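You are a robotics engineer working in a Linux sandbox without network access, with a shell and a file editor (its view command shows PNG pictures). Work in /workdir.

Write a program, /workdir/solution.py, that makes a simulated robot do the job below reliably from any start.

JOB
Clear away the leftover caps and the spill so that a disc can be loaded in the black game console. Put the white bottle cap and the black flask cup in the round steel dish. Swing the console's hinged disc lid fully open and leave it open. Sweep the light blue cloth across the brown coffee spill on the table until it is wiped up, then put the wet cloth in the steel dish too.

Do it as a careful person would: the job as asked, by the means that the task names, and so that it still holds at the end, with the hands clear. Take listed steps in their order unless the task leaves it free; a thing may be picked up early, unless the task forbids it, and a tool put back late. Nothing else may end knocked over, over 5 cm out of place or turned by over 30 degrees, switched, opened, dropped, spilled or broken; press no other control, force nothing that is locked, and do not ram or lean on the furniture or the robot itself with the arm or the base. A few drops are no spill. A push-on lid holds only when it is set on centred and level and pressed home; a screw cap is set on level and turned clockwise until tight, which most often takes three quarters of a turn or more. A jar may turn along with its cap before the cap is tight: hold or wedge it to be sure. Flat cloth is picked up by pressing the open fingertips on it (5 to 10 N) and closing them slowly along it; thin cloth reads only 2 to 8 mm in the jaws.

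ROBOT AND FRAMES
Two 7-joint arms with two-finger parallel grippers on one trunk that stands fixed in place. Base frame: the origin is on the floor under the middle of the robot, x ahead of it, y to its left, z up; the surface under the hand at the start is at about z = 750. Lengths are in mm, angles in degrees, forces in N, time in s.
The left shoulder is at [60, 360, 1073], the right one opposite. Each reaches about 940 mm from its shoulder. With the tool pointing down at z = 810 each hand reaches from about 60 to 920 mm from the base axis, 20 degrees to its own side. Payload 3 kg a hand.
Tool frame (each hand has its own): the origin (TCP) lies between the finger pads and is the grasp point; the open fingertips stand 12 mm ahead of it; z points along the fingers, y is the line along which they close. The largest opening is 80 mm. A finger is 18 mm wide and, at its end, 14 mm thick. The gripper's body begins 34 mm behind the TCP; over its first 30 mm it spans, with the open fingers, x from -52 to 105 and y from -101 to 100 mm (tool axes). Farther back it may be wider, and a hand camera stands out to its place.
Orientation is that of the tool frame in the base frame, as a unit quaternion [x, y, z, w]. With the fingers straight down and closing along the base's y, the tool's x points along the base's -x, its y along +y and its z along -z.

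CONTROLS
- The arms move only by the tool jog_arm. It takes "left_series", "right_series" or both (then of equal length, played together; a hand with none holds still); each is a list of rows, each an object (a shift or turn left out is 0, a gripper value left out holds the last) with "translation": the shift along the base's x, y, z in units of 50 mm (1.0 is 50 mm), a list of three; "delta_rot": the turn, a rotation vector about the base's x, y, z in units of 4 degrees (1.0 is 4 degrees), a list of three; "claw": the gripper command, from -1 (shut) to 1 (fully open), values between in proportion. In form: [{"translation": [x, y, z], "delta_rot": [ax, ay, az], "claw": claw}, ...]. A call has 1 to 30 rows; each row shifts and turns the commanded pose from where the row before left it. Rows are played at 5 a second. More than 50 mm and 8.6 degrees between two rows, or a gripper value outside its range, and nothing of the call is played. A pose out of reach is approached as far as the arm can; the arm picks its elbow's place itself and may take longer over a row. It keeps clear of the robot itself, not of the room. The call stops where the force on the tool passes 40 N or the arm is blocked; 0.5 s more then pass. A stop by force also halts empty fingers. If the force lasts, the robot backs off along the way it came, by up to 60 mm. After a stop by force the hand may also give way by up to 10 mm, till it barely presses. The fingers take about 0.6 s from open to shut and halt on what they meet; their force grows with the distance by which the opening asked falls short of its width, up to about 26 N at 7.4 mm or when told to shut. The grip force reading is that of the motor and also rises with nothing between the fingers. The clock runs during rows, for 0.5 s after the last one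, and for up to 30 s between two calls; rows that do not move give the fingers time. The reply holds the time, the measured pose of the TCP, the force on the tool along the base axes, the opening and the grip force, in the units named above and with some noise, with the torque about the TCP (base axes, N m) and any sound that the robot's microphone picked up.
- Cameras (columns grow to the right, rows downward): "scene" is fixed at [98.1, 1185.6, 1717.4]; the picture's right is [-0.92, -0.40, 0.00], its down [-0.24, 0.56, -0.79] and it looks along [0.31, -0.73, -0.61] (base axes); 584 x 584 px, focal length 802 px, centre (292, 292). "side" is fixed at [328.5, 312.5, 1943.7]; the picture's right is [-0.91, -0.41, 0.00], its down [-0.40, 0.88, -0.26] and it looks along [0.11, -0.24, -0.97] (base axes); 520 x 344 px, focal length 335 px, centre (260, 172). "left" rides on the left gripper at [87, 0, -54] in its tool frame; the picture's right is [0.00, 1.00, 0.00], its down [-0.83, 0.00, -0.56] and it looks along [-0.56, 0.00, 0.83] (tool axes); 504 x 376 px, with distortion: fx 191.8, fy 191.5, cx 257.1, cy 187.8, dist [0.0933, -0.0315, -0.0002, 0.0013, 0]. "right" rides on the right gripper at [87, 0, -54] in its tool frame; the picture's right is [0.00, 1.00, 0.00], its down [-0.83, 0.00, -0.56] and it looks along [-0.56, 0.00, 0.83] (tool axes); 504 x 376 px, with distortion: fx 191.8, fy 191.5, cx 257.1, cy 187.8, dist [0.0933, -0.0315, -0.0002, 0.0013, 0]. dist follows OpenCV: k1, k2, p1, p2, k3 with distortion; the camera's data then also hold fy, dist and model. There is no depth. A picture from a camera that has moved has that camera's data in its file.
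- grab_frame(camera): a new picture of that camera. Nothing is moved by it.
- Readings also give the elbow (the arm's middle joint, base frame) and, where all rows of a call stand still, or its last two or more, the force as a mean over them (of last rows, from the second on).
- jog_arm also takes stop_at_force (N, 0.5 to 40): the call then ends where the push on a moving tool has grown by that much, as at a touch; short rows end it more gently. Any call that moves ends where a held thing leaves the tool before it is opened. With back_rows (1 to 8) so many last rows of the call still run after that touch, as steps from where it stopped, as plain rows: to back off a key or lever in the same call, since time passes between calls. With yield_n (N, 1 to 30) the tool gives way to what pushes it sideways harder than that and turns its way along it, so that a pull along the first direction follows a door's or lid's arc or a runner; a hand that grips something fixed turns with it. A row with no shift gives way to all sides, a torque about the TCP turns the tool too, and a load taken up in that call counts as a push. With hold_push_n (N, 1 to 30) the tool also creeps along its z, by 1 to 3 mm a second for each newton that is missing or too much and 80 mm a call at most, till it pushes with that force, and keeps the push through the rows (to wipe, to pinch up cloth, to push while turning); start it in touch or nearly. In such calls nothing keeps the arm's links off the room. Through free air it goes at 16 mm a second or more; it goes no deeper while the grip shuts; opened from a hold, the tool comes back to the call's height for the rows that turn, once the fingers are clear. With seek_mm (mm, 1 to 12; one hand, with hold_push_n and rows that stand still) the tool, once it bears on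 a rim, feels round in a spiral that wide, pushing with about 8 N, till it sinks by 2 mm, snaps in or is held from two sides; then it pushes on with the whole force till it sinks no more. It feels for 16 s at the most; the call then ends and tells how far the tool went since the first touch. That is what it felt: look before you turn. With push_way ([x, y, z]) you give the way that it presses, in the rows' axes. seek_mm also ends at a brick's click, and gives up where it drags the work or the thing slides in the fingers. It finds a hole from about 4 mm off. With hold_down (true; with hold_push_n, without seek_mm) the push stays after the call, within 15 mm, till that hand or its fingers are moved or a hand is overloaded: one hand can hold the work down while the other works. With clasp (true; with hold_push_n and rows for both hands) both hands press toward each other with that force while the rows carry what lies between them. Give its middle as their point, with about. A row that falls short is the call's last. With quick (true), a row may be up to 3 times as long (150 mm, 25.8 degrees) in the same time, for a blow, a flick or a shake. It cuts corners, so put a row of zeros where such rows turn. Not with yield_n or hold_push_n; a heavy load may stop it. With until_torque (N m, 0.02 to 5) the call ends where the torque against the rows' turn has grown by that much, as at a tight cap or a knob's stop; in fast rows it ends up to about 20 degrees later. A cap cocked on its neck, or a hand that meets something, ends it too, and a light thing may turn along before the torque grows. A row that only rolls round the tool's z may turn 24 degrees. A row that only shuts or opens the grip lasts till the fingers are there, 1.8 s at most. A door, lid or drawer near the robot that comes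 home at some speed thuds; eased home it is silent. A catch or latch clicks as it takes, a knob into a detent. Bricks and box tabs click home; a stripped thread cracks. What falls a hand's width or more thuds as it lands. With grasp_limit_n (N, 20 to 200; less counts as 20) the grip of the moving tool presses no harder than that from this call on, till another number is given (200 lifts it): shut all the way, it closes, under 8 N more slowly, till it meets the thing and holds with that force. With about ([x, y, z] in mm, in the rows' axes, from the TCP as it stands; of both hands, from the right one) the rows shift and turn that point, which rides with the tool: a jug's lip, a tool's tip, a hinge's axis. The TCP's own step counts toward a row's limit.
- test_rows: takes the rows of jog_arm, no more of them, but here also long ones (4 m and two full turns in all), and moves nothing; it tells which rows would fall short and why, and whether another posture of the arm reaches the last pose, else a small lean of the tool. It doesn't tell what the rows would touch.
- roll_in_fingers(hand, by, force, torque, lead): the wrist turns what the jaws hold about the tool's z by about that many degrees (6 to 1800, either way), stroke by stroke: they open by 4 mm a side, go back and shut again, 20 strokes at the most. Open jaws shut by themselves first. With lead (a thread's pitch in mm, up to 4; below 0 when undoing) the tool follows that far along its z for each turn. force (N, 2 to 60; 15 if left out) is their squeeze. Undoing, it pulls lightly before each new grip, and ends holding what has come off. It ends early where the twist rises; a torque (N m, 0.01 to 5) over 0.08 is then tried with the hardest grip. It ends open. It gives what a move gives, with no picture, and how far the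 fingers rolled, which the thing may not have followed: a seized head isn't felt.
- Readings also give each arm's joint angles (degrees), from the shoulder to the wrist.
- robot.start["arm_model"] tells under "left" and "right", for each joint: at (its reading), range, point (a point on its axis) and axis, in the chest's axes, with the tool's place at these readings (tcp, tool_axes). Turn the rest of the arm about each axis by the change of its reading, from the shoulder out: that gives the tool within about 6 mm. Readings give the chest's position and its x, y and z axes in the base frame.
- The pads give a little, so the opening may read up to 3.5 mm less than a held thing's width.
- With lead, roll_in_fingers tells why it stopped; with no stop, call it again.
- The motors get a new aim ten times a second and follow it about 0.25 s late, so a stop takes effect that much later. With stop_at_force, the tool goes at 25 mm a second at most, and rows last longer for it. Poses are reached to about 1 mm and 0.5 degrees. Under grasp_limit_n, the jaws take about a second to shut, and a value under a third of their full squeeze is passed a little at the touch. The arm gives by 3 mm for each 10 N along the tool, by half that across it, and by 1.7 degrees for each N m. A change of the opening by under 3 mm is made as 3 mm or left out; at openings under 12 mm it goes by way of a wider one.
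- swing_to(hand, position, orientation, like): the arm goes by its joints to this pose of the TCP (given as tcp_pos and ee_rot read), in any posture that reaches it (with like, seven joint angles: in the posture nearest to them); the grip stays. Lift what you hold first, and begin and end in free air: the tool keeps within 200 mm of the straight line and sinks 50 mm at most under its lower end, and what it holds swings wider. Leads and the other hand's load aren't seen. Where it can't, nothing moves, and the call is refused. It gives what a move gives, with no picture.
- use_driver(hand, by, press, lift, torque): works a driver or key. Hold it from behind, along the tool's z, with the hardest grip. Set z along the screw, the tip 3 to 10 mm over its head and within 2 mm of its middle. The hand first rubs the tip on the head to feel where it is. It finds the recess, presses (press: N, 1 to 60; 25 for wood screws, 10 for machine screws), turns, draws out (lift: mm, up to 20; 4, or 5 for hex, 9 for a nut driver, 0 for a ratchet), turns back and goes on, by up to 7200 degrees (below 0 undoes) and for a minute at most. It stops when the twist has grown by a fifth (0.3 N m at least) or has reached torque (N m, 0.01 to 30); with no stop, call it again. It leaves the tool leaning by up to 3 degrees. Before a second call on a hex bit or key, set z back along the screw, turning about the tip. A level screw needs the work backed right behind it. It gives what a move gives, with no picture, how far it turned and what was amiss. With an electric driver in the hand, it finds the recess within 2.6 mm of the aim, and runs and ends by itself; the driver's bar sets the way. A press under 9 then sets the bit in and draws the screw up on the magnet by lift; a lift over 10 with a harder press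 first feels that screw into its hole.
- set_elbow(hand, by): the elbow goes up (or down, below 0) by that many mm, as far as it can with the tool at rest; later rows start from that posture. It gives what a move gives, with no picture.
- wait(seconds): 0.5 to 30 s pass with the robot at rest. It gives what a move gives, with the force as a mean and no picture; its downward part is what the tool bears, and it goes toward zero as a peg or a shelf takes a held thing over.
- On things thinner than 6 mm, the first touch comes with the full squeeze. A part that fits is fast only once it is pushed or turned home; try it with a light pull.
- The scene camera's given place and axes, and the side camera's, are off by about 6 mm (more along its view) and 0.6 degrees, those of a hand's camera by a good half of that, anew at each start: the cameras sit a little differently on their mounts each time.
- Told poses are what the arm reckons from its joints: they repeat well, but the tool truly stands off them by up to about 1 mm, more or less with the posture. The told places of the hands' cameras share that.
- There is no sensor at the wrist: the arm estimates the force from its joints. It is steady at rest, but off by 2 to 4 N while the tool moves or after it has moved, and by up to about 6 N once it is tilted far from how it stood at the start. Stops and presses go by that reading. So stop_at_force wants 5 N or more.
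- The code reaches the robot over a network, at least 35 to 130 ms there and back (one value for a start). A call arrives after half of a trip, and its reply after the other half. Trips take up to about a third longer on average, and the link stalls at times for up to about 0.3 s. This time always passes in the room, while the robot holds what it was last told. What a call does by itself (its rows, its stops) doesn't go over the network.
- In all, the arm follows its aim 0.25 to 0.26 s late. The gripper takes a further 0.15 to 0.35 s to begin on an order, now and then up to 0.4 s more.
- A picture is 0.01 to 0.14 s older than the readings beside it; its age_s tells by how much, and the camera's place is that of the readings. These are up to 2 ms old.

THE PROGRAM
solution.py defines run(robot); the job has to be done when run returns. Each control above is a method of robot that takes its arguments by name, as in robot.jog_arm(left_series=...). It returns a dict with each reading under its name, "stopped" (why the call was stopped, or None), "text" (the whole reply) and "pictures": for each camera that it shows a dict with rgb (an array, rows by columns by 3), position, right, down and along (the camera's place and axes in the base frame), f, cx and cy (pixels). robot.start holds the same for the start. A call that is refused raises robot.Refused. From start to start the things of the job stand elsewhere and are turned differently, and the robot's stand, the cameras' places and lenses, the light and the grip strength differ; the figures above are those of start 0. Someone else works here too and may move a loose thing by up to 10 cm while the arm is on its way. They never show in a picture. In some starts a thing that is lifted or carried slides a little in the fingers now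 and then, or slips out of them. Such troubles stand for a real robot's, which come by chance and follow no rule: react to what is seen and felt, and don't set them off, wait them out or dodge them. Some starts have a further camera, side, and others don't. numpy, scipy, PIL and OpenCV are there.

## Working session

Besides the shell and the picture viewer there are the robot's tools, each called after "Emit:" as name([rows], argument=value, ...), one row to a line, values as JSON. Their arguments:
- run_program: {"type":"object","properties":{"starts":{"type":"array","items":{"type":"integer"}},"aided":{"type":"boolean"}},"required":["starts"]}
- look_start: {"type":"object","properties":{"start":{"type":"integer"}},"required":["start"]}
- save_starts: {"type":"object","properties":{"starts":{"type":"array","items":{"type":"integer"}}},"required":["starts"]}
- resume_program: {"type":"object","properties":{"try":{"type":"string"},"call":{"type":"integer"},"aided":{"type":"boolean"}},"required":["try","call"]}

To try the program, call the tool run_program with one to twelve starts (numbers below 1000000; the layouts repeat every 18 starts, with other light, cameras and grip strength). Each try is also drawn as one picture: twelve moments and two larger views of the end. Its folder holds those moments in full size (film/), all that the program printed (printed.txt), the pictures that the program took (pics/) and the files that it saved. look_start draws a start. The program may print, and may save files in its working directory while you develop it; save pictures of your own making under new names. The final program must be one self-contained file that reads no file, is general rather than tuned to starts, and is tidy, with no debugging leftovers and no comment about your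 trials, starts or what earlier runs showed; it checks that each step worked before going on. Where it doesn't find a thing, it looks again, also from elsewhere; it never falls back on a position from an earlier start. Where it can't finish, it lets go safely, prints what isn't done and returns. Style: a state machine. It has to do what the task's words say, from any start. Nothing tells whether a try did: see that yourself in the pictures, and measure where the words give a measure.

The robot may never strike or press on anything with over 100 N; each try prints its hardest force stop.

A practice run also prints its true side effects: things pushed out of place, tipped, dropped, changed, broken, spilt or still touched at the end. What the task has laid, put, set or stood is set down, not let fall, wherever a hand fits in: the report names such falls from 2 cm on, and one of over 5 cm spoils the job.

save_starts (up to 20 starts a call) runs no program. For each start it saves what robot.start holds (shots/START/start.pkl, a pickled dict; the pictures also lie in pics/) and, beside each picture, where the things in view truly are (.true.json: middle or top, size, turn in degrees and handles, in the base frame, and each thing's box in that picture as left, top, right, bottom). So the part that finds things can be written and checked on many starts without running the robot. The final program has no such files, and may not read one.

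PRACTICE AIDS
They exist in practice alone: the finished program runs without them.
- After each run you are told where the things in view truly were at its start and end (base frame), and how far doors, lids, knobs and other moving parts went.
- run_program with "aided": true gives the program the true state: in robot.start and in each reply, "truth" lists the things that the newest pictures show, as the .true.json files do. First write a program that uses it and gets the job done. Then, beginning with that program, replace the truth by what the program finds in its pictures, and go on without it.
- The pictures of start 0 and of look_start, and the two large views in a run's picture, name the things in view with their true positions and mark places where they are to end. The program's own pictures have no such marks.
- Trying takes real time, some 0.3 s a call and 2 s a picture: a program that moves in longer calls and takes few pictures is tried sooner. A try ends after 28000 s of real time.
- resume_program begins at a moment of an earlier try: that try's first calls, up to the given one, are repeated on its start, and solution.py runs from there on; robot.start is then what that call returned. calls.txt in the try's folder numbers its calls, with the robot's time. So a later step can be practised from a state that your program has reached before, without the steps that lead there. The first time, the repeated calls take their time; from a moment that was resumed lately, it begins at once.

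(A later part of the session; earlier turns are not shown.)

View /workdir/view/a.png

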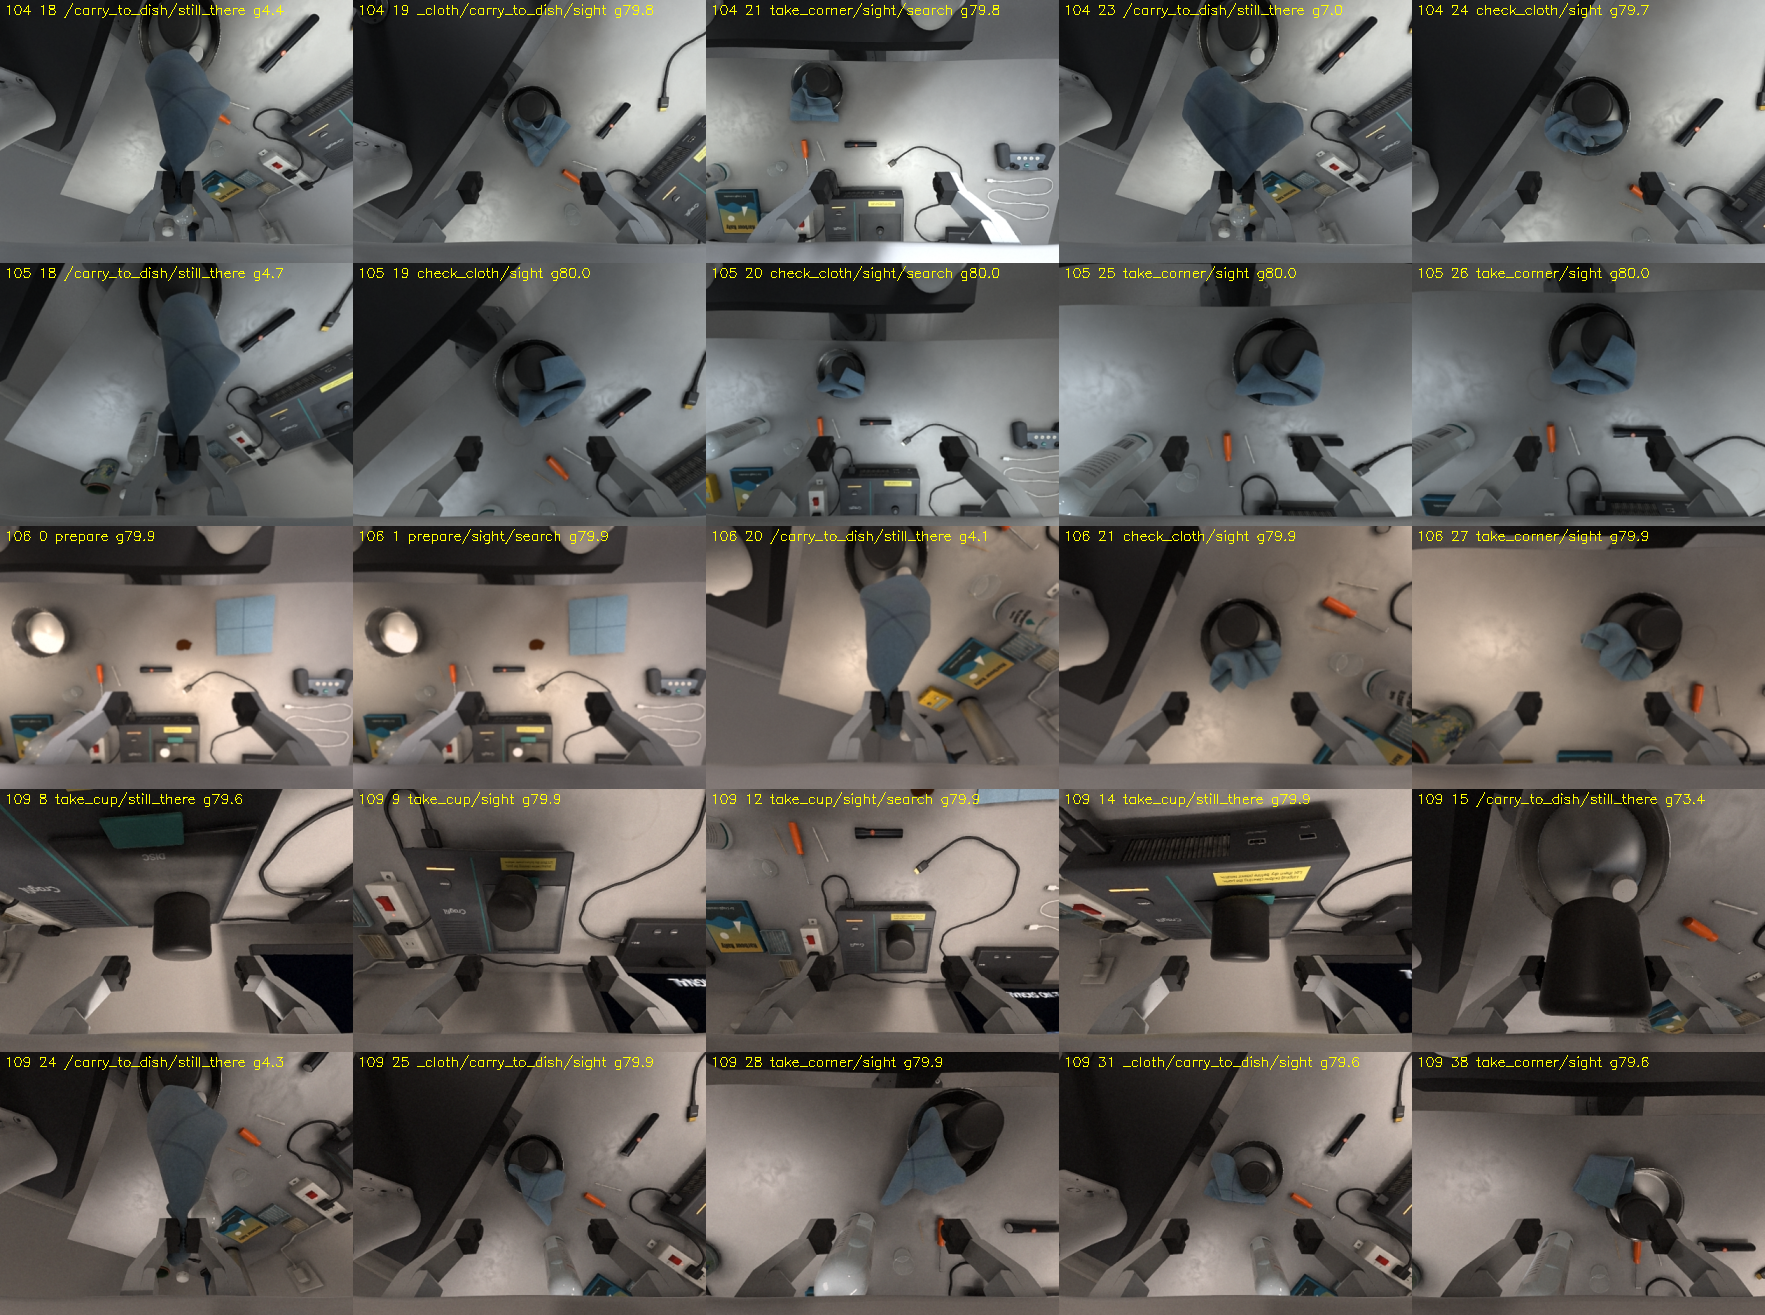

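```bash
cd /workdir; cat dev/build.sh; cat dev/p_head.py; cat dev/p_see.py
```

```text
#!/bin/sh
cd /workdir; cat dev/p_head.py dev/p_see.py dev/p_arm.py dev/p_job.py > solution.py
[ "$1" = final ] || cat dev/p_dbg.py >> solution.py
python3 -m py_compile solution.py; python3 -m pyflakes solution.py 2>/dev/null; wc -l solution.py
"""Clear the caps off the game console, open its disc lid, wipe up the spill, put the cloth away.

The left hand does the work and finds everything with its own camera; the right hand is parked.
Lengths are in mm and angles in degrees, in the robot's base frame.
"""
import contextlib
import itertools
import math
from collections import Counter, namedtuple

import cv2
import numpy as np
from scipy import ndimage
from scipy.optimize import minimize
from scipy.spatial.transform import Rotation

UP = np.array([0.0, 0.0, 1.0])
SHOULDER = np.array([60.0, 360.0, 0.0])
TABLE = 750.0
CRUISE = TABLE + 215    # at this height the fingers pass over everything on the table

# Shapes of the things.
CAP_RADIUS, CAP_HEIGHT = 15.0, 18.0
CUP_RADIUS, CUP_TOP_RADIUS, CUP_HEIGHT = 37.0, 33.0, 66.0
DISH_RADIUS, DISH_RIM = 75.0, TABLE + 42
DISH_FLOOR_RADIUS, DISH_FLOOR = 58.0, TABLE + 14
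CLOTH_SIDE, CLOTH_TOP = 180.0, TABLE + 4
CONSOLE_TOP, LID_TOP, TAB_TOP, HINGE_HEIGHT = TABLE + 56, TABLE + 61, TABLE + 66, TABLE + 60
TAB_TO_HINGE = 162.0
CONSOLE_OUTLINE = (-45.0, 173.0, -183.0, 81.0)    # from the tab's middle: backward, then leftward
LID_OUTLINE = (5.0, 162.0, -78.0, 78.0)

# Colours: hue from, hue to, least saturation.
TEAL, YELLOW, BLUE, BROWN = (160, 193, 0.18), (40, 75, 0.10), (192, 222, 0.16), (10, 38, 0.45)


def unit(heading):
    return np.array([math.cos(math.radians(heading)), math.sin(math.radians(heading)), 0.0])


def bearing(vector):
    return math.degrees(math.atan2(vector[1], vector[0]))


def at(point, z):
    return np.array([point[0], point[1], z], float)


def apart(a, b):
    return math.hypot(a[0] - b[0], a[1] - b[1])


def aim(tilt=0.0, heading=0.0):
    """Tool orientation: fingers down, leaning by tilt toward heading, closing across it."""
    return Rotation.from_euler('yz', [180 - tilt, heading], degrees=True)


# ---------------------------------------------------------------------------------------------
# Seeing

Blob = namedtuple('Blob', 'centre area length width heading points')


class Camera:
    """The left hand's camera, with its mounting error and colour cast taken out."""

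    # Outline of one open finger pad in the camera's axes; the other pad mirrors it.
    PAD = np.array([(41.6, 25.5), (32.7, 25.7), (31.0, 31.3), (31.3, 35.7), (33.4, 40.5), (35.1, 46.2), (42.2, 46.4), (47.8, 37.7)])
    PAD_DEPTH = 79.6

    def __init__(self):
        self.shift, self.turn, self.white = np.zeros(3), np.eye(3), np.ones(3)

    def calibrate(self, picture):
        """Fit the dark pads' outline to a picture taken with open jaws; tell whether it fits."""
        pixels = picture['rgb'][::3, ::3].reshape(-1, 3).astype(float)
        pixels = pixels[(pixels.min(1) > 30) & (pixels.max(1) < 235)]
        self.white = 1 / np.median(pixels / pixels[:, 1:2], axis=0)

        grey = cv2.GaussianBlur(picture['rgb'].mean(2), (0, 0), 0.8)
        image = np.log(grey / np.percentile(grey, 80) + 0.1)
        sides = np.roll(self.PAD, -1, axis=0) - self.PAD
        normals = sides[:, ::-1] * [-1, 1] / np.linalg.norm(sides, axis=1)[:, None]
        bands = []
        for offset in (-0.6, 0.6):
            band = np.vstack([self.PAD + part * sides + offset * normals for part in np.linspace(0.1, 0.9, 6)])
            band = np.c_[band, np.full(len(band), self.PAD_DEPTH)]
            bands.append(np.vstack([band, band * [-1, 1, 1]]))

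        def misfit(error):
            turn = Rotation.from_euler('z', error[3], degrees=True).as_matrix()
            uv = project(picture, (np.array(bands) - error[:3]) @ turn.T)
            inner, outer = ndimage.map_coordinates(image, [uv[..., 1], uv[..., 0]], order=1)
            return 0.005 * error[3] ** 2 - np.tanh((outer - inner) / 0.8).mean()

        guesses = itertools.product(np.arange(-8, 9), np.arange(-8, 9), np.arange(-12, 13, 3), [0])
        guess = np.array(min(guesses, key=misfit), float)
        fit = minimize(misfit, guess, method='Nelder-Mead',
                       options={'initial_simplex': np.vstack([guess, guess + 0.7 * np.eye(4)]), 'xatol': 0.02})
        self.shift, self.turn = fit.x[:3], Rotation.from_euler('z', fit.x[3], degrees=True).as_matrix()
        return -fit.fun > 0.45


def project(picture, points):
    """Pixels of points given in the camera's axes; points out of its field land far outside."""
    k1, k2, p1, p2, k3 = picture['dist']
    depth = np.maximum(points[..., 2], 1.0)
    x, y = points[..., 0] / depth, points[..., 1] / depth
    r2 = x * x + y * y
    radial = np.where(r2 < 2.8, 1 + r2 * (k1 + r2 * (k2 + r2 * k3)), 10.0)
    u = x * radial + 2 * p1 * x * y + p2 * (r2 + 2 * x * x)
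    v = y * radial + p1 * (r2 + 2 * y * y) + 2 * p2 * x * y
    return np.stack([picture['cx'] + picture['f'] * u, picture['cy'] + picture['fy'] * v], -1)


class View:
    """One picture, to be read at points of the base frame."""

    def __init__(self, picture, camera, gap):
        told = np.array([picture['right'], picture['down'], picture['along']], float)
        self.picture = picture
        self.axes = camera.turn @ told
        self.eye = np.array(picture['position'], float) + camera.shift @ told
        self.rgb = (picture['rgb'] * camera.white).astype(np.float32)
        self.grey = cv2.GaussianBlur(self.rgb.mean(2), (0, 0), 0.7)
        self.log = np.log(self.grey + 12)
        self.clear = np.ones(self.grey.shape, np.float32)
        for side in (-1, 1):
            finger = [(0.8 * gap - 12, 48), (0.8 * gap + 68, 48), (gap + 175, 188), (gap + 20, 188),
                      (0.8 * gap - 12, 112)]
            corners = [(picture['cx'] + side * u, picture['cy'] + v) for u, v in finger]
            cv2.fillPoly(self.clear, [np.array(corners, np.int32)], 0)
        self.clear[-22:] = 0

    def pixels(self, points):
        return project(self.picture, (points - self.eye) @ self.axes.T).clip(-99, 999)

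    def read(self, image, points):
        """The image's values at a 2-D array of points, zero outside the picture."""
        return cv2.remap(image, self.pixels(points).astype(np.float32), None, cv2.INTER_LINEAR)

    def sees(self, points):
        return self.read(self.clear, points) > 0.99

    def blobs(self, colour, z, near, reach, step):
        """Patches of a colour, measured as lying level at height z, the largest first."""
        points = grid(near, z, reach, step)
        hue, saturation, value = cv2.split(cv2.cvtColor(self.read(self.rgb, points), cv2.COLOR_RGB2HSV))
        mask = (hue > colour[0]) & (hue < colour[1]) & (saturation > colour[2])
        mask &= (value > 20) & self.sees(points)
        labels, _ = ndimage.label(ndimage.binary_opening(mask))
        found = []
        for number, box in enumerate(ndimage.find_objects(labels), 1):
            inside = labels[box] == number
            chroma = (saturation * value)[box]
            inside = ndimage.binary_fill_holes(inside & (chroma > 0.4 * np.median(chroma[inside])))
            if inside.sum() >= 12:
                found.append(measure(points[box][inside], step))
        return sorted(found, key=lambda blob: -blob.area)

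    def ring(self, near, z, reach, step, radius):
        """For each grid point, how well edges follow a level circle round it (0 to 1)."""
        margin = int(radius / step) + 4
        points = grid(near, z, reach + margin * step, step)
        image = cv2.GaussianBlur(self.read(self.log, points), (0, 0), 0.8)
        usable = ndimage.binary_erosion(self.sees(points), iterations=3)
        slope = (np.gradient(image, axis=0) + 1j * np.gradient(image, axis=1)) * usable
        edges = slope ** 2 / (np.abs(slope) ** 2 + 0.02 ** 2)
        offsets = np.arange(-margin, margin + 1) * step
        spoke = offsets[:, None] + 1j * offsets[None, :] + 1e-6
        band = np.exp(-0.5 * ((np.abs(spoke) - radius) / step) ** 2)
        kernel = band / band.sum() * (spoke / np.abs(spoke)) ** 2
        score = cv2.filter2D(edges.real, -1, kernel.real) + cv2.filter2D(edges.imag, -1, kernel.imag)
        return score[margin:-margin, margin:-margin]


def grid(near, z, reach, step):
    count = int(round(reach / step))
    offsets = np.arange(-count, count + 1) * step
    x, y = np.meshgrid(near[0] + offsets, near[1] + offsets, indexing='ij')
    return np.stack([x, y, np.full(x.shape, float(z))], -1)


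def measure(points, step):
    centre = points.mean(0)
    spread, axes = np.linalg.eigh(np.cov(points[:, :2].T))
    width, length = np.sqrt(12 * np.maximum(spread, 0))
    return Blob(centre, len(points) * step ** 2, length, width, bearing(axes[:, 1]), points)


def peak(score, points):
    """The place and height of a score map's summit."""
    row, column = np.unravel_index(score.argmax(), score.shape)
    box = np.s_[max(row - 2, 0):row + 3, max(column - 2, 0):column + 3]
    weights = np.maximum(score[box] - 0.85 * score.max(), 0) + 1e-9
    return np.average(points[box].reshape(-1, 3), axis=0, weights=weights.ravel()), score.max()


class Console(namedtuple('Console', 'tab heading')):
    """The console's place: the middle of the shut lid's tab, and the way from there to the hinge."""

    def point(self, back, left, z):
        return at(self.tab + back * unit(self.heading) + left * unit(self.heading + 90), z)

    def on_lid(self, angle, radius, above=0.0):
        """A point that rides on the lid, so far from the hinge, with the lid open by angle."""
        sine, cosine = math.sin(math.radians(angle)), math.cos(math.radians(angle))
        return self.point(TAB_TO_HINGE - radius * cosine + above * sine, 0,
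                          HINGE_HEIGHT + radius * sine + above * cosine)

    def covers(self, points, outline=CONSOLE_OUTLINE):
        back, left = (points - self.tab) @ unit(self.heading), (points - self.tab) @ unit(self.heading + 90)
        return (back > outline[0]) & (back < outline[1]) & (left > outline[2]) & (left < outline[3])


def find_console(view, near, reach, step):
    """The console is known by the lid's teal tab with the yellow label just before it."""
    labels = [b for b in view.blobs(YELLOW, CONSOLE_TOP, near, reach, step) if 70 < b.length < 110 and b.width < 32]
    tabs = [b for b in view.blobs(TEAL, TAB_TOP + 1, near, reach, step) if 38 < b.length < 64 and 10 < b.width < 32]
    for label in labels:
        for tab in tabs:
            if apart(tab.centre, label.centre) < 40:
                across = unit(label.heading + 90)
                return Console(tab.centre, bearing(across * np.sign(across @ (tab.centre - label.centre))))
    return None


def find_dish(view, near, reach, step):
    score = (0.65 * view.ring(near, DISH_RIM, reach, step, DISH_RADIUS - 1)
             + 0.35 * view.ring(near, DISH_FLOOR, reach, step, DISH_FLOOR_RADIUS))
    return peak(score, grid(near, 0, reach, step))


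def find_cap(view, feet):
    """The cap's top is an even, colourless disc, brighter than what lies all round it."""
    points = feet + CAP_HEIGHT * UP
    spokes = [unit(angle) for angle in range(0, 360, 20)]
    inner = np.array([view.read(view.log, points + (CAP_RADIUS - 2.5) * s) for s in spokes])
    outer = np.array([view.read(view.log, points + (CAP_RADIUS + 2.5) * s) for s in spokes])
    score = np.tanh((inner - outer) / 0.5).mean(0) - inner.std(0)
    rgb = view.read(view.rgb, points)
    score *= (rgb.min(2) > 0.8 * rgb.max(2)) & view.sees(points)
    return peak(score, feet)


def find_cup(view, feet, step):
    """The cup stands mouth down: a blunt cone, darker than what lies behind its outline."""
    centres = feet.reshape(-1, 1, 3)
    x, y, height = np.moveaxis(view.eye - centres, -1, 0)
    overhang = CUP_TOP_RADIUS * height - CUP_RADIUS * (height - CUP_HEIGHT)
    half = np.arccos(np.clip(overhang / (CUP_HEIGHT * np.hypot(x, y) + 1), -1, 1))

    # The outline runs along the near foot, up one side, round the far top and down the other side.
    foot, side, top = np.linspace(-0.9, 0.9, 9), np.linspace(0.1, 0.85, 7), np.linspace(-0.92, 0.92, 13)
    angle = np.arctan2(y, x) + np.hstack([half * foot, half + 0 * side, np.pi + (np.pi - half) * top, 0 * side - half])
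    level = np.r_[0 * foot, side, 1 + 0 * top, side[::-1]][:, None]
    radius = CUP_RADIUS + (CUP_TOP_RADIUS - CUP_RADIUS) * level - 3 * (level == 1)
    outward = np.stack([np.cos(angle), np.sin(angle), 0 * angle], -1)
    outline = centres + radius * outward + CUP_HEIGHT * level * UP
    across = max(step, 1.5) * (outward + (1.0 * (level == 1) - (level == 0)) * UP)

    pixels = view.pixels(outline)
    length = np.linalg.norm(np.roll(pixels, 1, axis=1) - np.roll(pixels, -1, axis=1), axis=2) + 0.1
    contrast = np.tanh((view.read(view.log, outline + across) - view.read(view.log, outline - across)) / 0.4)
    contrast *= view.sees(outline + across) & view.sees(outline - across)
    score = np.average(contrast, axis=1, weights=length).reshape(feet.shape[:2])
    middle = view.read(view.rgb, feet + 0.5 * CUP_HEIGHT * UP)
    return peak(score * (np.ptp(middle, axis=2) < 20), feet)


def find_cloth(view, near, reach, step):
    """The cloth is the largest light blue patch on the table, flat or crumpled."""
    for blob in view.blobs(BLUE, CLOTH_TOP, near, reach, step):
        rgb = np.median(view.read(view.rgb, blob.points[None, ::7])[0], axis=0)
        if 4000 < blob.area < 45000 and blob.length < 300 and 0.2 < 1 - rgb[0] / rgb[2] < 0.5:
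            return blob
    return None


def find_spill(view, near, reach, step, least_area):
    """Coffee is brown: of the hue of orange things, but darker than the table round it."""
    for blob in view.blobs(BROWN, TABLE, near, reach, step):
        red = np.median(view.read(view.rgb, blob.points[None])[0, :, 0])
        table = np.percentile(view.read(view.grey, grid(blob.centre, TABLE, 60, 4)), 70)
        if least_area < blob.area < 12000 and red < 0.8 * table:
            return blob
    return None


def lid_angle(view, console):
    """How far the lid stands open, told by where on its arc the teal tab shows; None if nowhere."""
    angles = np.arange(-8, 116)
    across = np.arange(-18, 19, 4)[:, None] * unit(console.heading + 90)
    points = np.array([console.on_lid(angle, TAB_TO_HINGE + 2, 4) + across for angle in angles])
    hue, saturation, _ = cv2.split(cv2.cvtColor(view.read(view.rgb, points), cv2.COLOR_RGB2HSV))
    teal = ((hue > TEAL[0]) & (hue < TEAL[1]) & (saturation > TEAL[2])).mean(1) > 0.6
    return float(np.median(angles[teal])) if teal.any() else None
```

```bash
cd /workdir; cat dev/p_arm.py; cat dev/p_job.py; cat dev/p_dbg.py
```

```text
# ---------------------------------------------------------------------------------------------
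# Moving


class Trouble(Exception):
    """A step did not go as planned."""


class Arm:
    """One arm, moved along paths of (position, orientation) poses."""

    def __init__(self, robot, side):
        self.robot, self.side = robot, side
        self.note(robot.start)
        self.opening = self.gap

    def note(self, reply):
        self.pos = np.array(reply[self.side + '_tcp_pos'], float)
        self.rot = Rotation.from_quat(reply[self.side + '_ee_rot'])
        self.gap = reply[self.side + '_finger_gap']

    @property
    def holding(self):
        return self.opening == 0 and self.gap > 1.5

    def rows(self, path, step, turn=8.0):
        rows, pos, rot = [], self.pos, self.rot
        for next_pos, next_rot in path:
            shift, spin = next_pos - pos, (next_rot * rot.inv()).as_rotvec(degrees=True)
            count = max(1, math.ceil(np.linalg.norm(shift) / step), math.ceil(np.linalg.norm(spin) / turn))
            rows += [{'translation': (shift / count / 50).tolist(), 'delta_rot': (spin / count / 4).tolist()}] * count
            pos, rot = next_pos, next_rot
        return rows

    def play(self, rows, **options):
        """Play rows; tell whether an awaited touch ended them."""
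        for first in range(0, len(rows), 30):
            reply = self.robot.jog_arm(**{self.side + '_series': rows[first:first + 30]}, **options)
            self.note(reply)
            if reply['stopped']:
                if 'stop_at_force' in options and 'force' in reply['stopped']:
                    return True
                raise Trouble(reply['stopped'])
        return False

    def follow(self, path, step=40.0, opening=None, **options):
        """Follow a path to its end or to an awaited touch; tell whether there was a touch."""
        rows = self.rows(path, step)
        if opening is not None:
            self.opening = opening
            rows[0] = dict(rows[0], claw=opening / 40 - 1)
        touched = self.play(rows, **options)
        if not touched and np.linalg.norm(self.pos - path[-1][0]) > 15:
            raise Trouble(f'the {self.side} hand did not get to {np.round(path[-1][0]).tolist()}')
        return touched

    def move(self, pos, rot=None, **options):
        return self.follow([(pos, self.rot if rot is None else rot)], **options)

    def rise(self, height, step=25.0):
        self.move(self.pos + height * UP, step=step)

    def travel(self, pos, rot, opening=80):
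        """Take the empty hand over everything that stands on the table."""
        height = max(CRUISE, pos[2])
        path = [(at(self.pos, CRUISE), self.rot)] if self.pos[2] < CRUISE - 10 else []
        if apart(self.pos, pos) < 60 and self.pos[2] > LID_TOP + CUP_HEIGHT + 20:
            height, path = pos[2], []
        self.follow(path + [(at(pos, height), rot), (pos, rot)], opening=opening)

    def reaches(self, path):
        reply = self.robot.test_rows(**{self.side + '_series': self.rows(path, 400, 90)})
        return 'fall short' not in reply['text']

    def grip(self, opening):
        self.opening = opening
        self.play([{'claw': opening / 40 - 1}])

    def touch_down(self, lowest, expected):
        """Sink gently until the hand bears on something; an early touch has to be felt twice."""
        for _ in range(4):
            before = self.pos[2]
            if not self.move(at(self.pos, lowest), step=3, stop_at_force=5.5):
                return False
            if self.pos[2] < expected + 3 or before - self.pos[2] < 2:
                break
        return True

    def pinch(self):
        """Press the open fingertips on cloth and close them slowly along it."""
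        claws = np.linspace(self.opening / 40 - 1, -1, int(self.opening / 5) + 1)[1:]
        self.opening = 0
        self.play([{}] * 4 + [{'claw': claw} for claw in claws.tolist()] + [{}] * 3, hold_push_n=7)


def hand_outline(opening):
    """Points on the fingers and the underside of the gripper and its camera, in the tool's axes."""
    jaw = opening / 2
    fingers = [(x, side * y, z) for x in (-9, 9) for side in (-1, 1)
               for y, z in ((jaw, 12), (jaw + 14, 12), (jaw, -12), (jaw + 24, -12))]
    body = itertools.product((-20, 0, 20), np.linspace(-101, 101, 15), [-34])
    boxes = itertools.product((-57, -45, -33, 72, 90, 108), np.linspace(-40, 40, 5), [-46])
    return np.array(fingers + list(body) + list(boxes), float)


def room_beside_cup(cup, pos, rot, opening):
    points = pos + rot.apply(hand_outline(opening)) - cup
    return np.maximum(np.hypot(points[:, 0], points[:, 1]) - CUP_RADIUS, points[:, 2] - CUP_HEIGHT).min()


# ---------------------------------------------------------------------------------------------
# The job

LOOKOUTS = [((430, 220, 1130), -25, 0), ((430, 0, 1070), -25, 0), ((620, 200, 1070), -10, 0),
            ((460, 480, 1100), -25, 0), ((480, -120, 1060), -15, -45)]
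TRIES = 6


class Job:
    """A state machine: each state does one step, checks it and returns the state to go on with."""

    def __init__(self, robot):
        self.robot, self.arm, self.camera = robot, Arm(robot, 'left'), Camera()
        self.view = self.console = self.cloth = None
        self.places = {}                # where each thing was last seen
        self.hang = 0.0                 # how far the held thing hangs below the hand
        self.grasp_tilt = 0.0
        self.lid = 0.0                  # the lid's angle
        self.free_side = 0.0            # heading from the cup in the dish to the room left beside it
        self.todo = {'park the right hand and look round': self.prepare,
                     'put the bottle cap in the dish': self.take_cap,
                     'put the flask cup in the dish': self.take_cup,
                     'open the disc lid': self.check_lid,
                     'wipe up the spill': self.take_cloth,
                     'put the cloth in the dish': self.take_corner}

    def run(self):
        visits, state = Counter(), self.prepare
        while state and visits[state] < TRIES:
            visits[state] += 1
            try:
                state = state()
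            except (Trouble, self.robot.Refused) as trouble:
                print(f'{state.__name__}: {trouble}')
                self.let_go()
                state = self.current_step()
        self.let_go()
        self.withdraw()
        print('Not done: ' + '; '.join(self.todo) if self.todo else 'All done.')

    def current_step(self):
        return next(iter(self.todo.values()), None)

    def next_step(self):
        del self.todo[next(iter(self.todo))]
        return self.current_step()

    def let_go(self):
        """Set down whatever is held, and come up with open jaws."""
        arm = self.arm
        with contextlib.suppress(Trouble, self.robot.Refused):
            if arm.holding:
                arm.move(at(arm.pos, TABLE + 14), step=5, stop_at_force=7)
        with contextlib.suppress(Trouble, self.robot.Refused):
            arm.grip(min(80, arm.gap + 20))
            if arm.pos[2] < CRUISE - 10:
                arm.move(at(arm.pos, CRUISE), step=20, stop_at_force=15)

    def withdraw(self):
        with contextlib.suppress(Trouble, self.robot.Refused):
            self.go_to_lookout(LOOKOUTS[0])

    # Looking

    def picture(self):
        return self.robot.grab_frame(camera='left')['pictures']['left']

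    def look(self):
        self.view = View(self.picture(), self.camera, self.arm.gap)

    def go_to_lookout(self, lookout):
        self.arm.travel(np.array(lookout[0], float), aim(*lookout[1:]))

    def floor(self, near, reach, step):
        """A grid of the places where something could stand: table, console, shut lid or dish."""
        points = grid(near, TABLE, reach, step)
        if self.console:
            points[self.console.covers(points), 2] = CONSOLE_TOP
            points[self.console.covers(points, LID_OUTLINE), 2] = LID_TOP
        if 'dish' in self.places:
            inside = np.linalg.norm((points - self.places['dish'])[..., :2], axis=2) < DISH_FLOOR_RADIUS
            points[inside, 2] = DISH_FLOOR
        return points

    def spot(self, name, near, reach):
        """Find a thing in the newest picture, within reach of a point; remember and return its place."""
        view, place, coarse = self.view, None, 3.0 if reach > 40 else 1.5
        if name == 'console':
            console = find_console(view, near, reach, max(0.6, reach / 220))
            if console:
                self.console, place = console, console.tab
        elif name == 'dish':
            rough, _ = find_dish(view, near, reach, coarse)
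            fine, score = find_dish(view, rough, 9, 1.5)
            place = fine if score > (0.3 if self.arm.holding and reach < 40 else 0.42) else None
        elif name == 'cap':
            rough, _ = find_cap(view, self.floor(near, reach, coarse))
            fine, score = find_cap(view, self.floor(rough, 6, 0.75))
            place = fine if score > 0.55 else None
        elif name == 'cup':
            rough, _ = find_cup(view, self.floor(near, reach, coarse + 1), coarse + 1)
            fine, score = find_cup(view, self.floor(rough, 7, 0.7), 2.0)
            place = fine if score > 0.64 else None
        elif name == 'cloth':
            self.cloth = find_cloth(view, near, reach + 100, 2.5)
            place = self.cloth and self.cloth.centre
        elif name == 'spill':
            spill = find_spill(view, near, reach, 1.5, 30 if reach < 150 else 300)
            place = spill and spill.centre
        if place is not None:
            self.places[name] = place
        return place

    def station(self, name):
        """The pose from which a thing is well seen."""
        place = self.places[name]
        if name == 'dish':
            heading = bearing(place - SHOULDER)
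            height = max(CRUISE - 10, DISH_RIM + 60 + self.hang * self.arm.holding)
            return at(place + 40 * unit(heading), height), aim(-25, heading)
        if name == 'console':
            return self.console.point(26, 0, CRUISE - 10), aim(0, self.console.heading)
        if place[2] > DISH_RIM:
            return at(place - 80 * unit(0), CRUISE + 20), aim(-5)
        return at(place + 50 * unit(bearing(place - SHOULDER)), CRUISE - 10), aim(-22)

    def search(self, name):
        for lookout in LOOKOUTS:
            self.go_to_lookout(lookout)
            self.look()
            if self.spot(name, self.arm.pos + 70 * unit(0), 360) is not None:
                return
        raise Trouble(f'the {name} is nowhere to be seen')

    def sight(self, name, slack=30):
        """Look at a thing from close by; follow it if it has been moved, search if it is gone."""
        for _ in range(4):
            if name not in self.places:
                self.search(name)
            expected = self.places[name]
            self.arm.travel(*self.station(name))
            self.look()
            place = self.spot(name, expected, 140)
            if place is None:
                del self.places[name]
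            elif apart(place, expected) < slack:
                return place
        raise Trouble(f'the {name} is not where it seemed to be')

    def still_there(self, name, slack):
        """A last look before a grasp."""
        expected = self.places[name]
        self.look()
        place = self.spot(name, expected, 20)
        return place is not None and apart(place, expected) < slack

    # Getting ready

    def prepare(self):
        right = Arm(self.robot, 'right')
        right.follow([(at(right.pos, 1050), right.rot), (np.array([330.0, -560.0, 1040.0]), aim(0, -35))])
        for lookout in LOOKOUTS:
            self.go_to_lookout(lookout)
            picture = self.picture()
            if self.camera.calibrate(picture):
                break
        self.view = View(picture, self.camera, self.arm.gap)
        for name in ('console', 'dish', 'cloth', 'spill'):
            self.spot(name, self.arm.pos + 70 * unit(0), 400)
        self.sight('dish')
        self.sight('console')
        self.places['cap'] = self.places['cup'] = self.console.point(TAB_TO_HINGE / 2, 0, LID_TOP)
        return self.next_step()

    # The cap and the cup

    def take_cap(self):
        arm = self.arm
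        cap = self.sight('cap', slack=90)
        cup = self.spot('cup', cap, 160)
        grasp, heading = cap + 16 * UP, 0 if cap[2] > DISH_RIM else bearing(cap - SHOULDER) / 2

        def merit(choice):
            room = 6 if cup is None else min(6, room_beside_cup(cup, grasp, aim(*choice), 52))
            return room - 0.05 * abs(choice[0] - 12) - 0.01 * abs(choice[1] - heading)

        choices = sorted(itertools.product((0, 12, 20, 28), range(-75, 76, 15)), key=merit, reverse=True)
        tilt, heading = next((c for c in choices[:12] if arm.reaches([(grasp, aim(*c))])), choices[0])
        rot = aim(tilt, heading)
        back = rot.apply(-UP)
        arm.travel(grasp + 75 * back, rot, opening=52)
        if not self.still_there('cap', 10):
            return self.take_cap
        grasp = self.places['cap'] + 16 * UP
        arm.move(grasp + 30 * back, step=20, stop_at_force=12)
        arm.move(grasp, step=5, stop_at_force=8)
        if np.linalg.norm(arm.pos - grasp) > 6:
            raise Trouble('the fingers met something above the cap')
        arm.grip(0)
        if not 13 < arm.gap < 35:
            raise Trouble('the cap is not in the fingers')
        self.hang, self.grasp_tilt = 16, tilt
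        in_the_way = cup is not None and cup[0] < grasp[0] + 30
        arm.move(arm.pos + (90 if in_the_way else 35) * back, step=20)
        return self.put_cap

    def carry_to_dish(self, height, beyond):
        """Bring the held thing over the dish, from the robot's side of it, and see that the dish is there."""
        arm, dish = self.arm, self.places['dish']
        heading = bearing(dish - SHOULDER)
        over = at(dish + beyond * unit(heading), height), aim(0, heading)
        if apart(arm.pos, dish) > 200:
            level = max(arm.pos[2], DISH_RIM + 25 + self.hang)
            arm.follow([(at(arm.pos, level), arm.rot), (at(dish + [50, 140, 0], level), aim(0, heading / 2))], step=30)
        arm.follow([(at(arm.pos, max(arm.pos[2], height)), arm.rot), over], step=30)
        if not self.still_there('dish', 15):
            self.sight('dish')
        if not arm.holding:
            raise Trouble('the fingers are empty')
        return self.places['dish']

    def set_in_dish(self, spot, rot, expected):
        """Lower the held thing until it stands on the dish's floor; tell whether it does."""
        arm = self.arm
        arm.follow([(at(spot, DISH_RIM + self.hang + 25), rot)], step=25)
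        if not arm.move(at(spot, expected + 12), step=10, stop_at_force=9):
            arm.touch_down(expected - 7, expected)
        if arm.pos[2] > expected + 18:
            arm.rise(40)
            return False
        return True

    def put_cap(self):
        arm = self.arm
        dish = self.carry_to_dish(DISH_RIM + 70, 40)
        heading = bearing(dish - SHOULDER) + 62
        if not self.set_in_dish(dish + 42 * unit(heading), aim(max(0, self.grasp_tilt - 12), heading), DISH_FLOOR + 19):
            return self.put_cap
        self.places['cap'] = at(arm.pos, DISH_FLOOR)
        arm.grip(arm.gap + 11)
        arm.rise(70)
        dish = self.sight('dish')
        cap = self.spot('cap', dish, 70)
        if cap is None or not 30 < apart(cap, dish) < DISH_RADIUS - 15:
            return self.take_cap
        return self.next_step()

    def take_cup(self):
        arm = self.arm
        cup = self.sight('cup', slack=90)
        heading = -5 if cup[2] > DISH_RIM else bearing(cup - SHOULDER) / 2
        ahead, lift = unit(heading), 46 * UP
        tilt = next((t for t in (15, 22, 30) if arm.reaches([(cup + lift, aim(t, heading))])), 30)
        arm.travel(cup + lift - 60 * ahead + 40 * UP, aim(30, heading))
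        if not self.still_there('cup', 10):
            return self.take_cup
        grasp = self.places['cup'] + lift
        arm.move(grasp - 58 * ahead, aim(tilt, heading), step=20)
        if arm.move(grasp, step=10, stop_at_force=12):
            raise Trouble('the fingers met something before the cup')
        arm.grip(0)
        if not 62 < arm.gap < 78:
            raise Trouble('the cup is not in the fingers')
        self.hang, self.grasp_tilt = 52, tilt
        arm.move(arm.pos + 25 * UP - 10 * ahead, step=15)
        return self.put_cup

    def put_cup(self):
        arm, before = self.arm, self.places['dish']
        dish = self.carry_to_dish(DISH_RIM + 85, 40)
        heading, cap = bearing(dish - SHOULDER), self.places['cap'] + dish - before
        self.places['cap'] = cap
        self.free_side = max(heading + np.arange(-90, 91, 5), key=lambda side: min(
            apart(dish - 26 * unit(side), cap), CUP_RADIUS + CAP_RADIUS + 5) - 0.01 * abs(side - heading))
        if not self.set_in_dish(dish - 26 * unit(self.free_side), aim(self.grasp_tilt, heading), DISH_FLOOR + 47):
            return self.put_cup
        self.places['cup'] = at(arm.pos, DISH_FLOOR)
        arm.grip(80)
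        arm.rise(60, step=15)
        dish = self.sight('dish')
        if not self.cup_in(dish):
            return self.take_cup
        return self.next_step()

    def cup_in(self, dish):
        """The cup's top shows dark where it was set."""
        view = self.view
        top = view.read(view.grey, grid(dish - 26 * unit(self.free_side), DISH_FLOOR + CUP_HEIGHT, 16, 2))
        table = view.read(view.grey, grid(dish, TABLE, 130, 5))
        return np.median(top) < 0.7 * np.percentile(table, 70)

    # The lid

    def check_lid(self):
        console = self.console
        self.arm.travel(console.point(20, 0, LID_TOP + 270), aim(10, console.heading))
        self.look()
        angle = lid_angle(self.view, console)
        if angle is None or angle < 6:
            self.sight('console')
            self.lid = 0.0
            return self.lift_lid
        if angle > 92 and self.lid > 95:
            return self.next_step()
        self.lid = angle
        return self.lift_lid if angle < 55 else self.push_lid

    def lift_lid(self):
        """Pinch the tab by its ends and take it round the hinge, far enough to get under the lid."""
        arm, console = self.arm, self.console
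        hold = np.array([-2.0, 0.0, 6.0])

        def pose(angle):
            rot = aim(max(0, angle - 25) / 2, console.heading)
            return console.on_lid(angle, TAB_TO_HINGE + 5, 4) - rot.apply(hold), rot

        pos, rot = pose(self.lid)
        arm.travel(pos + 40 * UP, rot, opening=72)
        if self.lid == 0:
            arm.move(pos + 8 * UP, step=15, stop_at_force=12)
            if not arm.touch_down(pos[2] - 8, pos[2] - 1) or arm.pos[2] > pos[2] + 3:
                raise Trouble('the fingertips did not land beside the tab')
            arm.rise(1.5)
            hold = arm.rot.inv().apply(console.on_lid(0, TAB_TO_HINGE + 5, 4) - arm.pos)
        else:
            arm.move(pos, step=5, stop_at_force=8)
        arm.grip(0)
        if not 44 < arm.gap < 56:
            raise Trouble('the tab is not in the fingers')
        self.hang = 0
        angles = [a for a in (1, 2, 3, 4, 6, *range(8, 66, 3)) if a > self.lid]
        with contextlib.suppress(Trouble):
            arm.follow([pose(angle) for angle in angles])
        lifted = arm.gap > 44 and np.linalg.norm(arm.pos - pose(angles[-1])[0]) < 12
        arm.grip(72)
        arm.move(arm.pos - 50 * unit(console.heading) + 20 * UP)
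        self.lid = angles[-1]
        return self.push_lid if lifted else self.check_lid

    def push_lid(self):
        """Push the lid's underside with the shut fingertips until it rests on its stop."""
        arm, console = self.arm, self.console
        rot, tip = aim(50, console.heading), np.array([-9.0, 0.0, 12.0])

        def pose(angle, gap=0.0):
            return console.on_lid(angle, 138, -3 - gap) - rot.apply(tip), rot

        start = min(self.lid, 90)
        arm.follow([(pose(start, 50)[0] + 30 * UP, rot), pose(start, 12)], opening=0)
        arm.follow([pose(angle) for angle in np.arange(start, 93.1, 3)])
        for _ in range(3):
            touched = arm.follow([pose(a) for a in np.arange(max(self.lid, 93), 108, 0.7)], stop_at_force=6)
            reach = arm.pos + arm.rot.apply(tip) - console.on_lid(0, 0)
            self.lid = math.degrees(math.atan2(reach[2], -reach @ unit(console.heading)))
            if not touched or self.lid > 98:
                break
        arm.move(arm.pos - 70 * unit(console.heading))
        return self.check_lid

    # The spill and the cloth

    def pinch_cloth(self, point, heading, opening):
        arm = self.arm
        arm.travel(at(point, CLOTH_TOP + 110), aim(0, heading), opening=opening)
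        arm.move(at(point, CLOTH_TOP + 60))
        if not arm.move(at(point, CLOTH_TOP + 20), step=10, stop_at_force=9):
            arm.touch_down(CLOTH_TOP, CLOTH_TOP + 12)
        arm.pinch()
        if not 1.5 < arm.gap < 20:
            raise Trouble('the cloth is not in the fingers')

    def take_cloth(self):
        self.sight('spill')
        centre = self.sight('cloth')
        outward = unit(bearing(centre - SHOULDER))
        self.pinch_cloth(centre + np.clip(285 - apart(centre, SHOULDER), 0, 60) * outward, 0, 80)
        self.hang = 120
        return self.wipe

    def wipe(self):
        """Press the cloth on the table and draw it to and fro across the spill, then off to the side."""
        arm, spill = self.arm, self.places['spill']
        middle = at(spill - 15 * unit(0), arm.pos[2])
        along = unit(bearing(middle - arm.pos))
        stops = [middle + distance * along for distance in (25, -40, 25, -205)]
        arm.follow([(stop, arm.rot) for stop in stops], step=12, hold_push_n=6)
        self.places['cloth'] = at(arm.pos, CLOTH_TOP)
        arm.grip(80)
        arm.rise(40)
        arm.travel(*self.station('spill'))
        self.look()
        if self.spot('spill', spill, 100) is not None:
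            return self.take_cloth
        cloth = self.spot('cloth', self.places['cloth'], 140)
        if cloth is not None and np.linalg.norm(self.cloth.points - spill, axis=1).min() < 30:
            return self.take_cloth
        return self.next_step()

    def take_corner(self):
        """Held near a corner, the cloth hangs slim enough to go in beside the cup."""
        arm = self.arm
        centre = self.sight('cloth')
        spokes = self.cloth.points - centre
        corner = spokes[np.argmax(np.linalg.norm(spokes, axis=1) + spokes @ unit(CORNER))]
        heading = bearing(corner)
        self.pinch_cloth(centre + corner - 38 * unit(heading), heading, 50)
        self.hang = 190
        arm.move(at(arm.pos, DISH_RIM + 60 + self.hang), step=20)
        return self.put_cloth

    def put_cloth(self):
        arm = self.arm
        dish = self.carry_to_dish(DISH_RIM + 60 + self.hang, 85)
        out, side = unit(self.free_side), unit(self.free_side + 90)
        path = [(at(dish + distance * out - 8 * side, DISH_RIM + height), aim(tilt, self.free_side))
                for distance, height, tilt in ((85, 200, 0), (75, 170, 0), (60, 130, 0), (45, 70, -10), (38, 8, -20))]
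        arm.move(at(path[0][0], arm.pos[2]), path[0][1], step=20)
        arm.follow(path, step=6, stop_at_force=9)
        if arm.pos[2] > DISH_RIM + 50:
            arm.move(at(arm.pos, DISH_RIM + 60 + self.hang), step=20)
            return self.put_cloth
        self.places['cloth'] = at(arm.pos, CLOTH_TOP)
        arm.grip(30)
        arm.move(arm.pos + 110 * UP + 10 * out, step=15)
        return self.check_cloth

    def check_cloth(self):
        dish = self.sight('dish')
        points = [blob.points for blob in self.view.blobs(BLUE, DISH_RIM, dish, 150, 2)]
        distances = np.linalg.norm((np.vstack(points + [np.zeros((0, 3))]) - dish)[:, :2], axis=1)
        inside, outside = 4 * np.sum(distances < DISH_RADIUS + 3), 4 * np.sum(distances >= DISH_RADIUS + 3)
        print('cloth in/out', inside, outside)
        if inside < 3000 or outside > 3500:
            return self.take_corner
        return self.next_step()


def run(robot):
    Job(robot).run()


# ---- development logging
import pickle, sys
CORNER = 40
def run(robot):
    job = Job(robot); log = []
    pic0, spot0 = job.picture, job.spot
    def picture():
        p = pic0(); f = sys._getframe(1); names = []
        while f and f.f_code.co_name != 'run': names.append(f.f_code.co_name); f = f.f_back
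        log.append(dict(tag='/'.join(n for n in names[::-1] if n not in ('look', 'wrapped')), pic=p, gap=job.arm.gap, pos=job.arm.pos, quat=job.arm.rot.as_quat(), found={}, places=dict(job.places)))
        return p
    def spot(name, near, reach):
        p = spot0(name, near, reach); log[-1]['found'][name] = p
        if p is None or (reach < 300 and apart(p, near) > 12 and name in ('dish', 'console')): print('  ', len(log) - 1, log[-1]['tag'], name, None if p is None else p.round().tolist())
        return p
    job.picture, job.spot = picture, spot
    trail = []
    for n in 'take_cap put_cap take_cup put_cup check_lid lift_lid push_lid take_cloth wipe take_corner put_cloth check_cloth'.split():
        def wrap(f):
            def wrapped(): trail.append(f.__name__); return f()
            wrapped.__name__ = f.__name__; return wrapped
        setattr(job, n, wrap(getattr(job, n)))
    job.todo = {k: getattr(job, v.__name__) for k, v in job.todo.items()}
    try: job.run()
    finally:
        pickle.dump(log, open('log.pkl', 'wb'))
        print(len(trail), ' '.join(trail) if len(trail) != 13 else 'plain', 'lid', round(job.lid, 1), 'pics', len(log))
```

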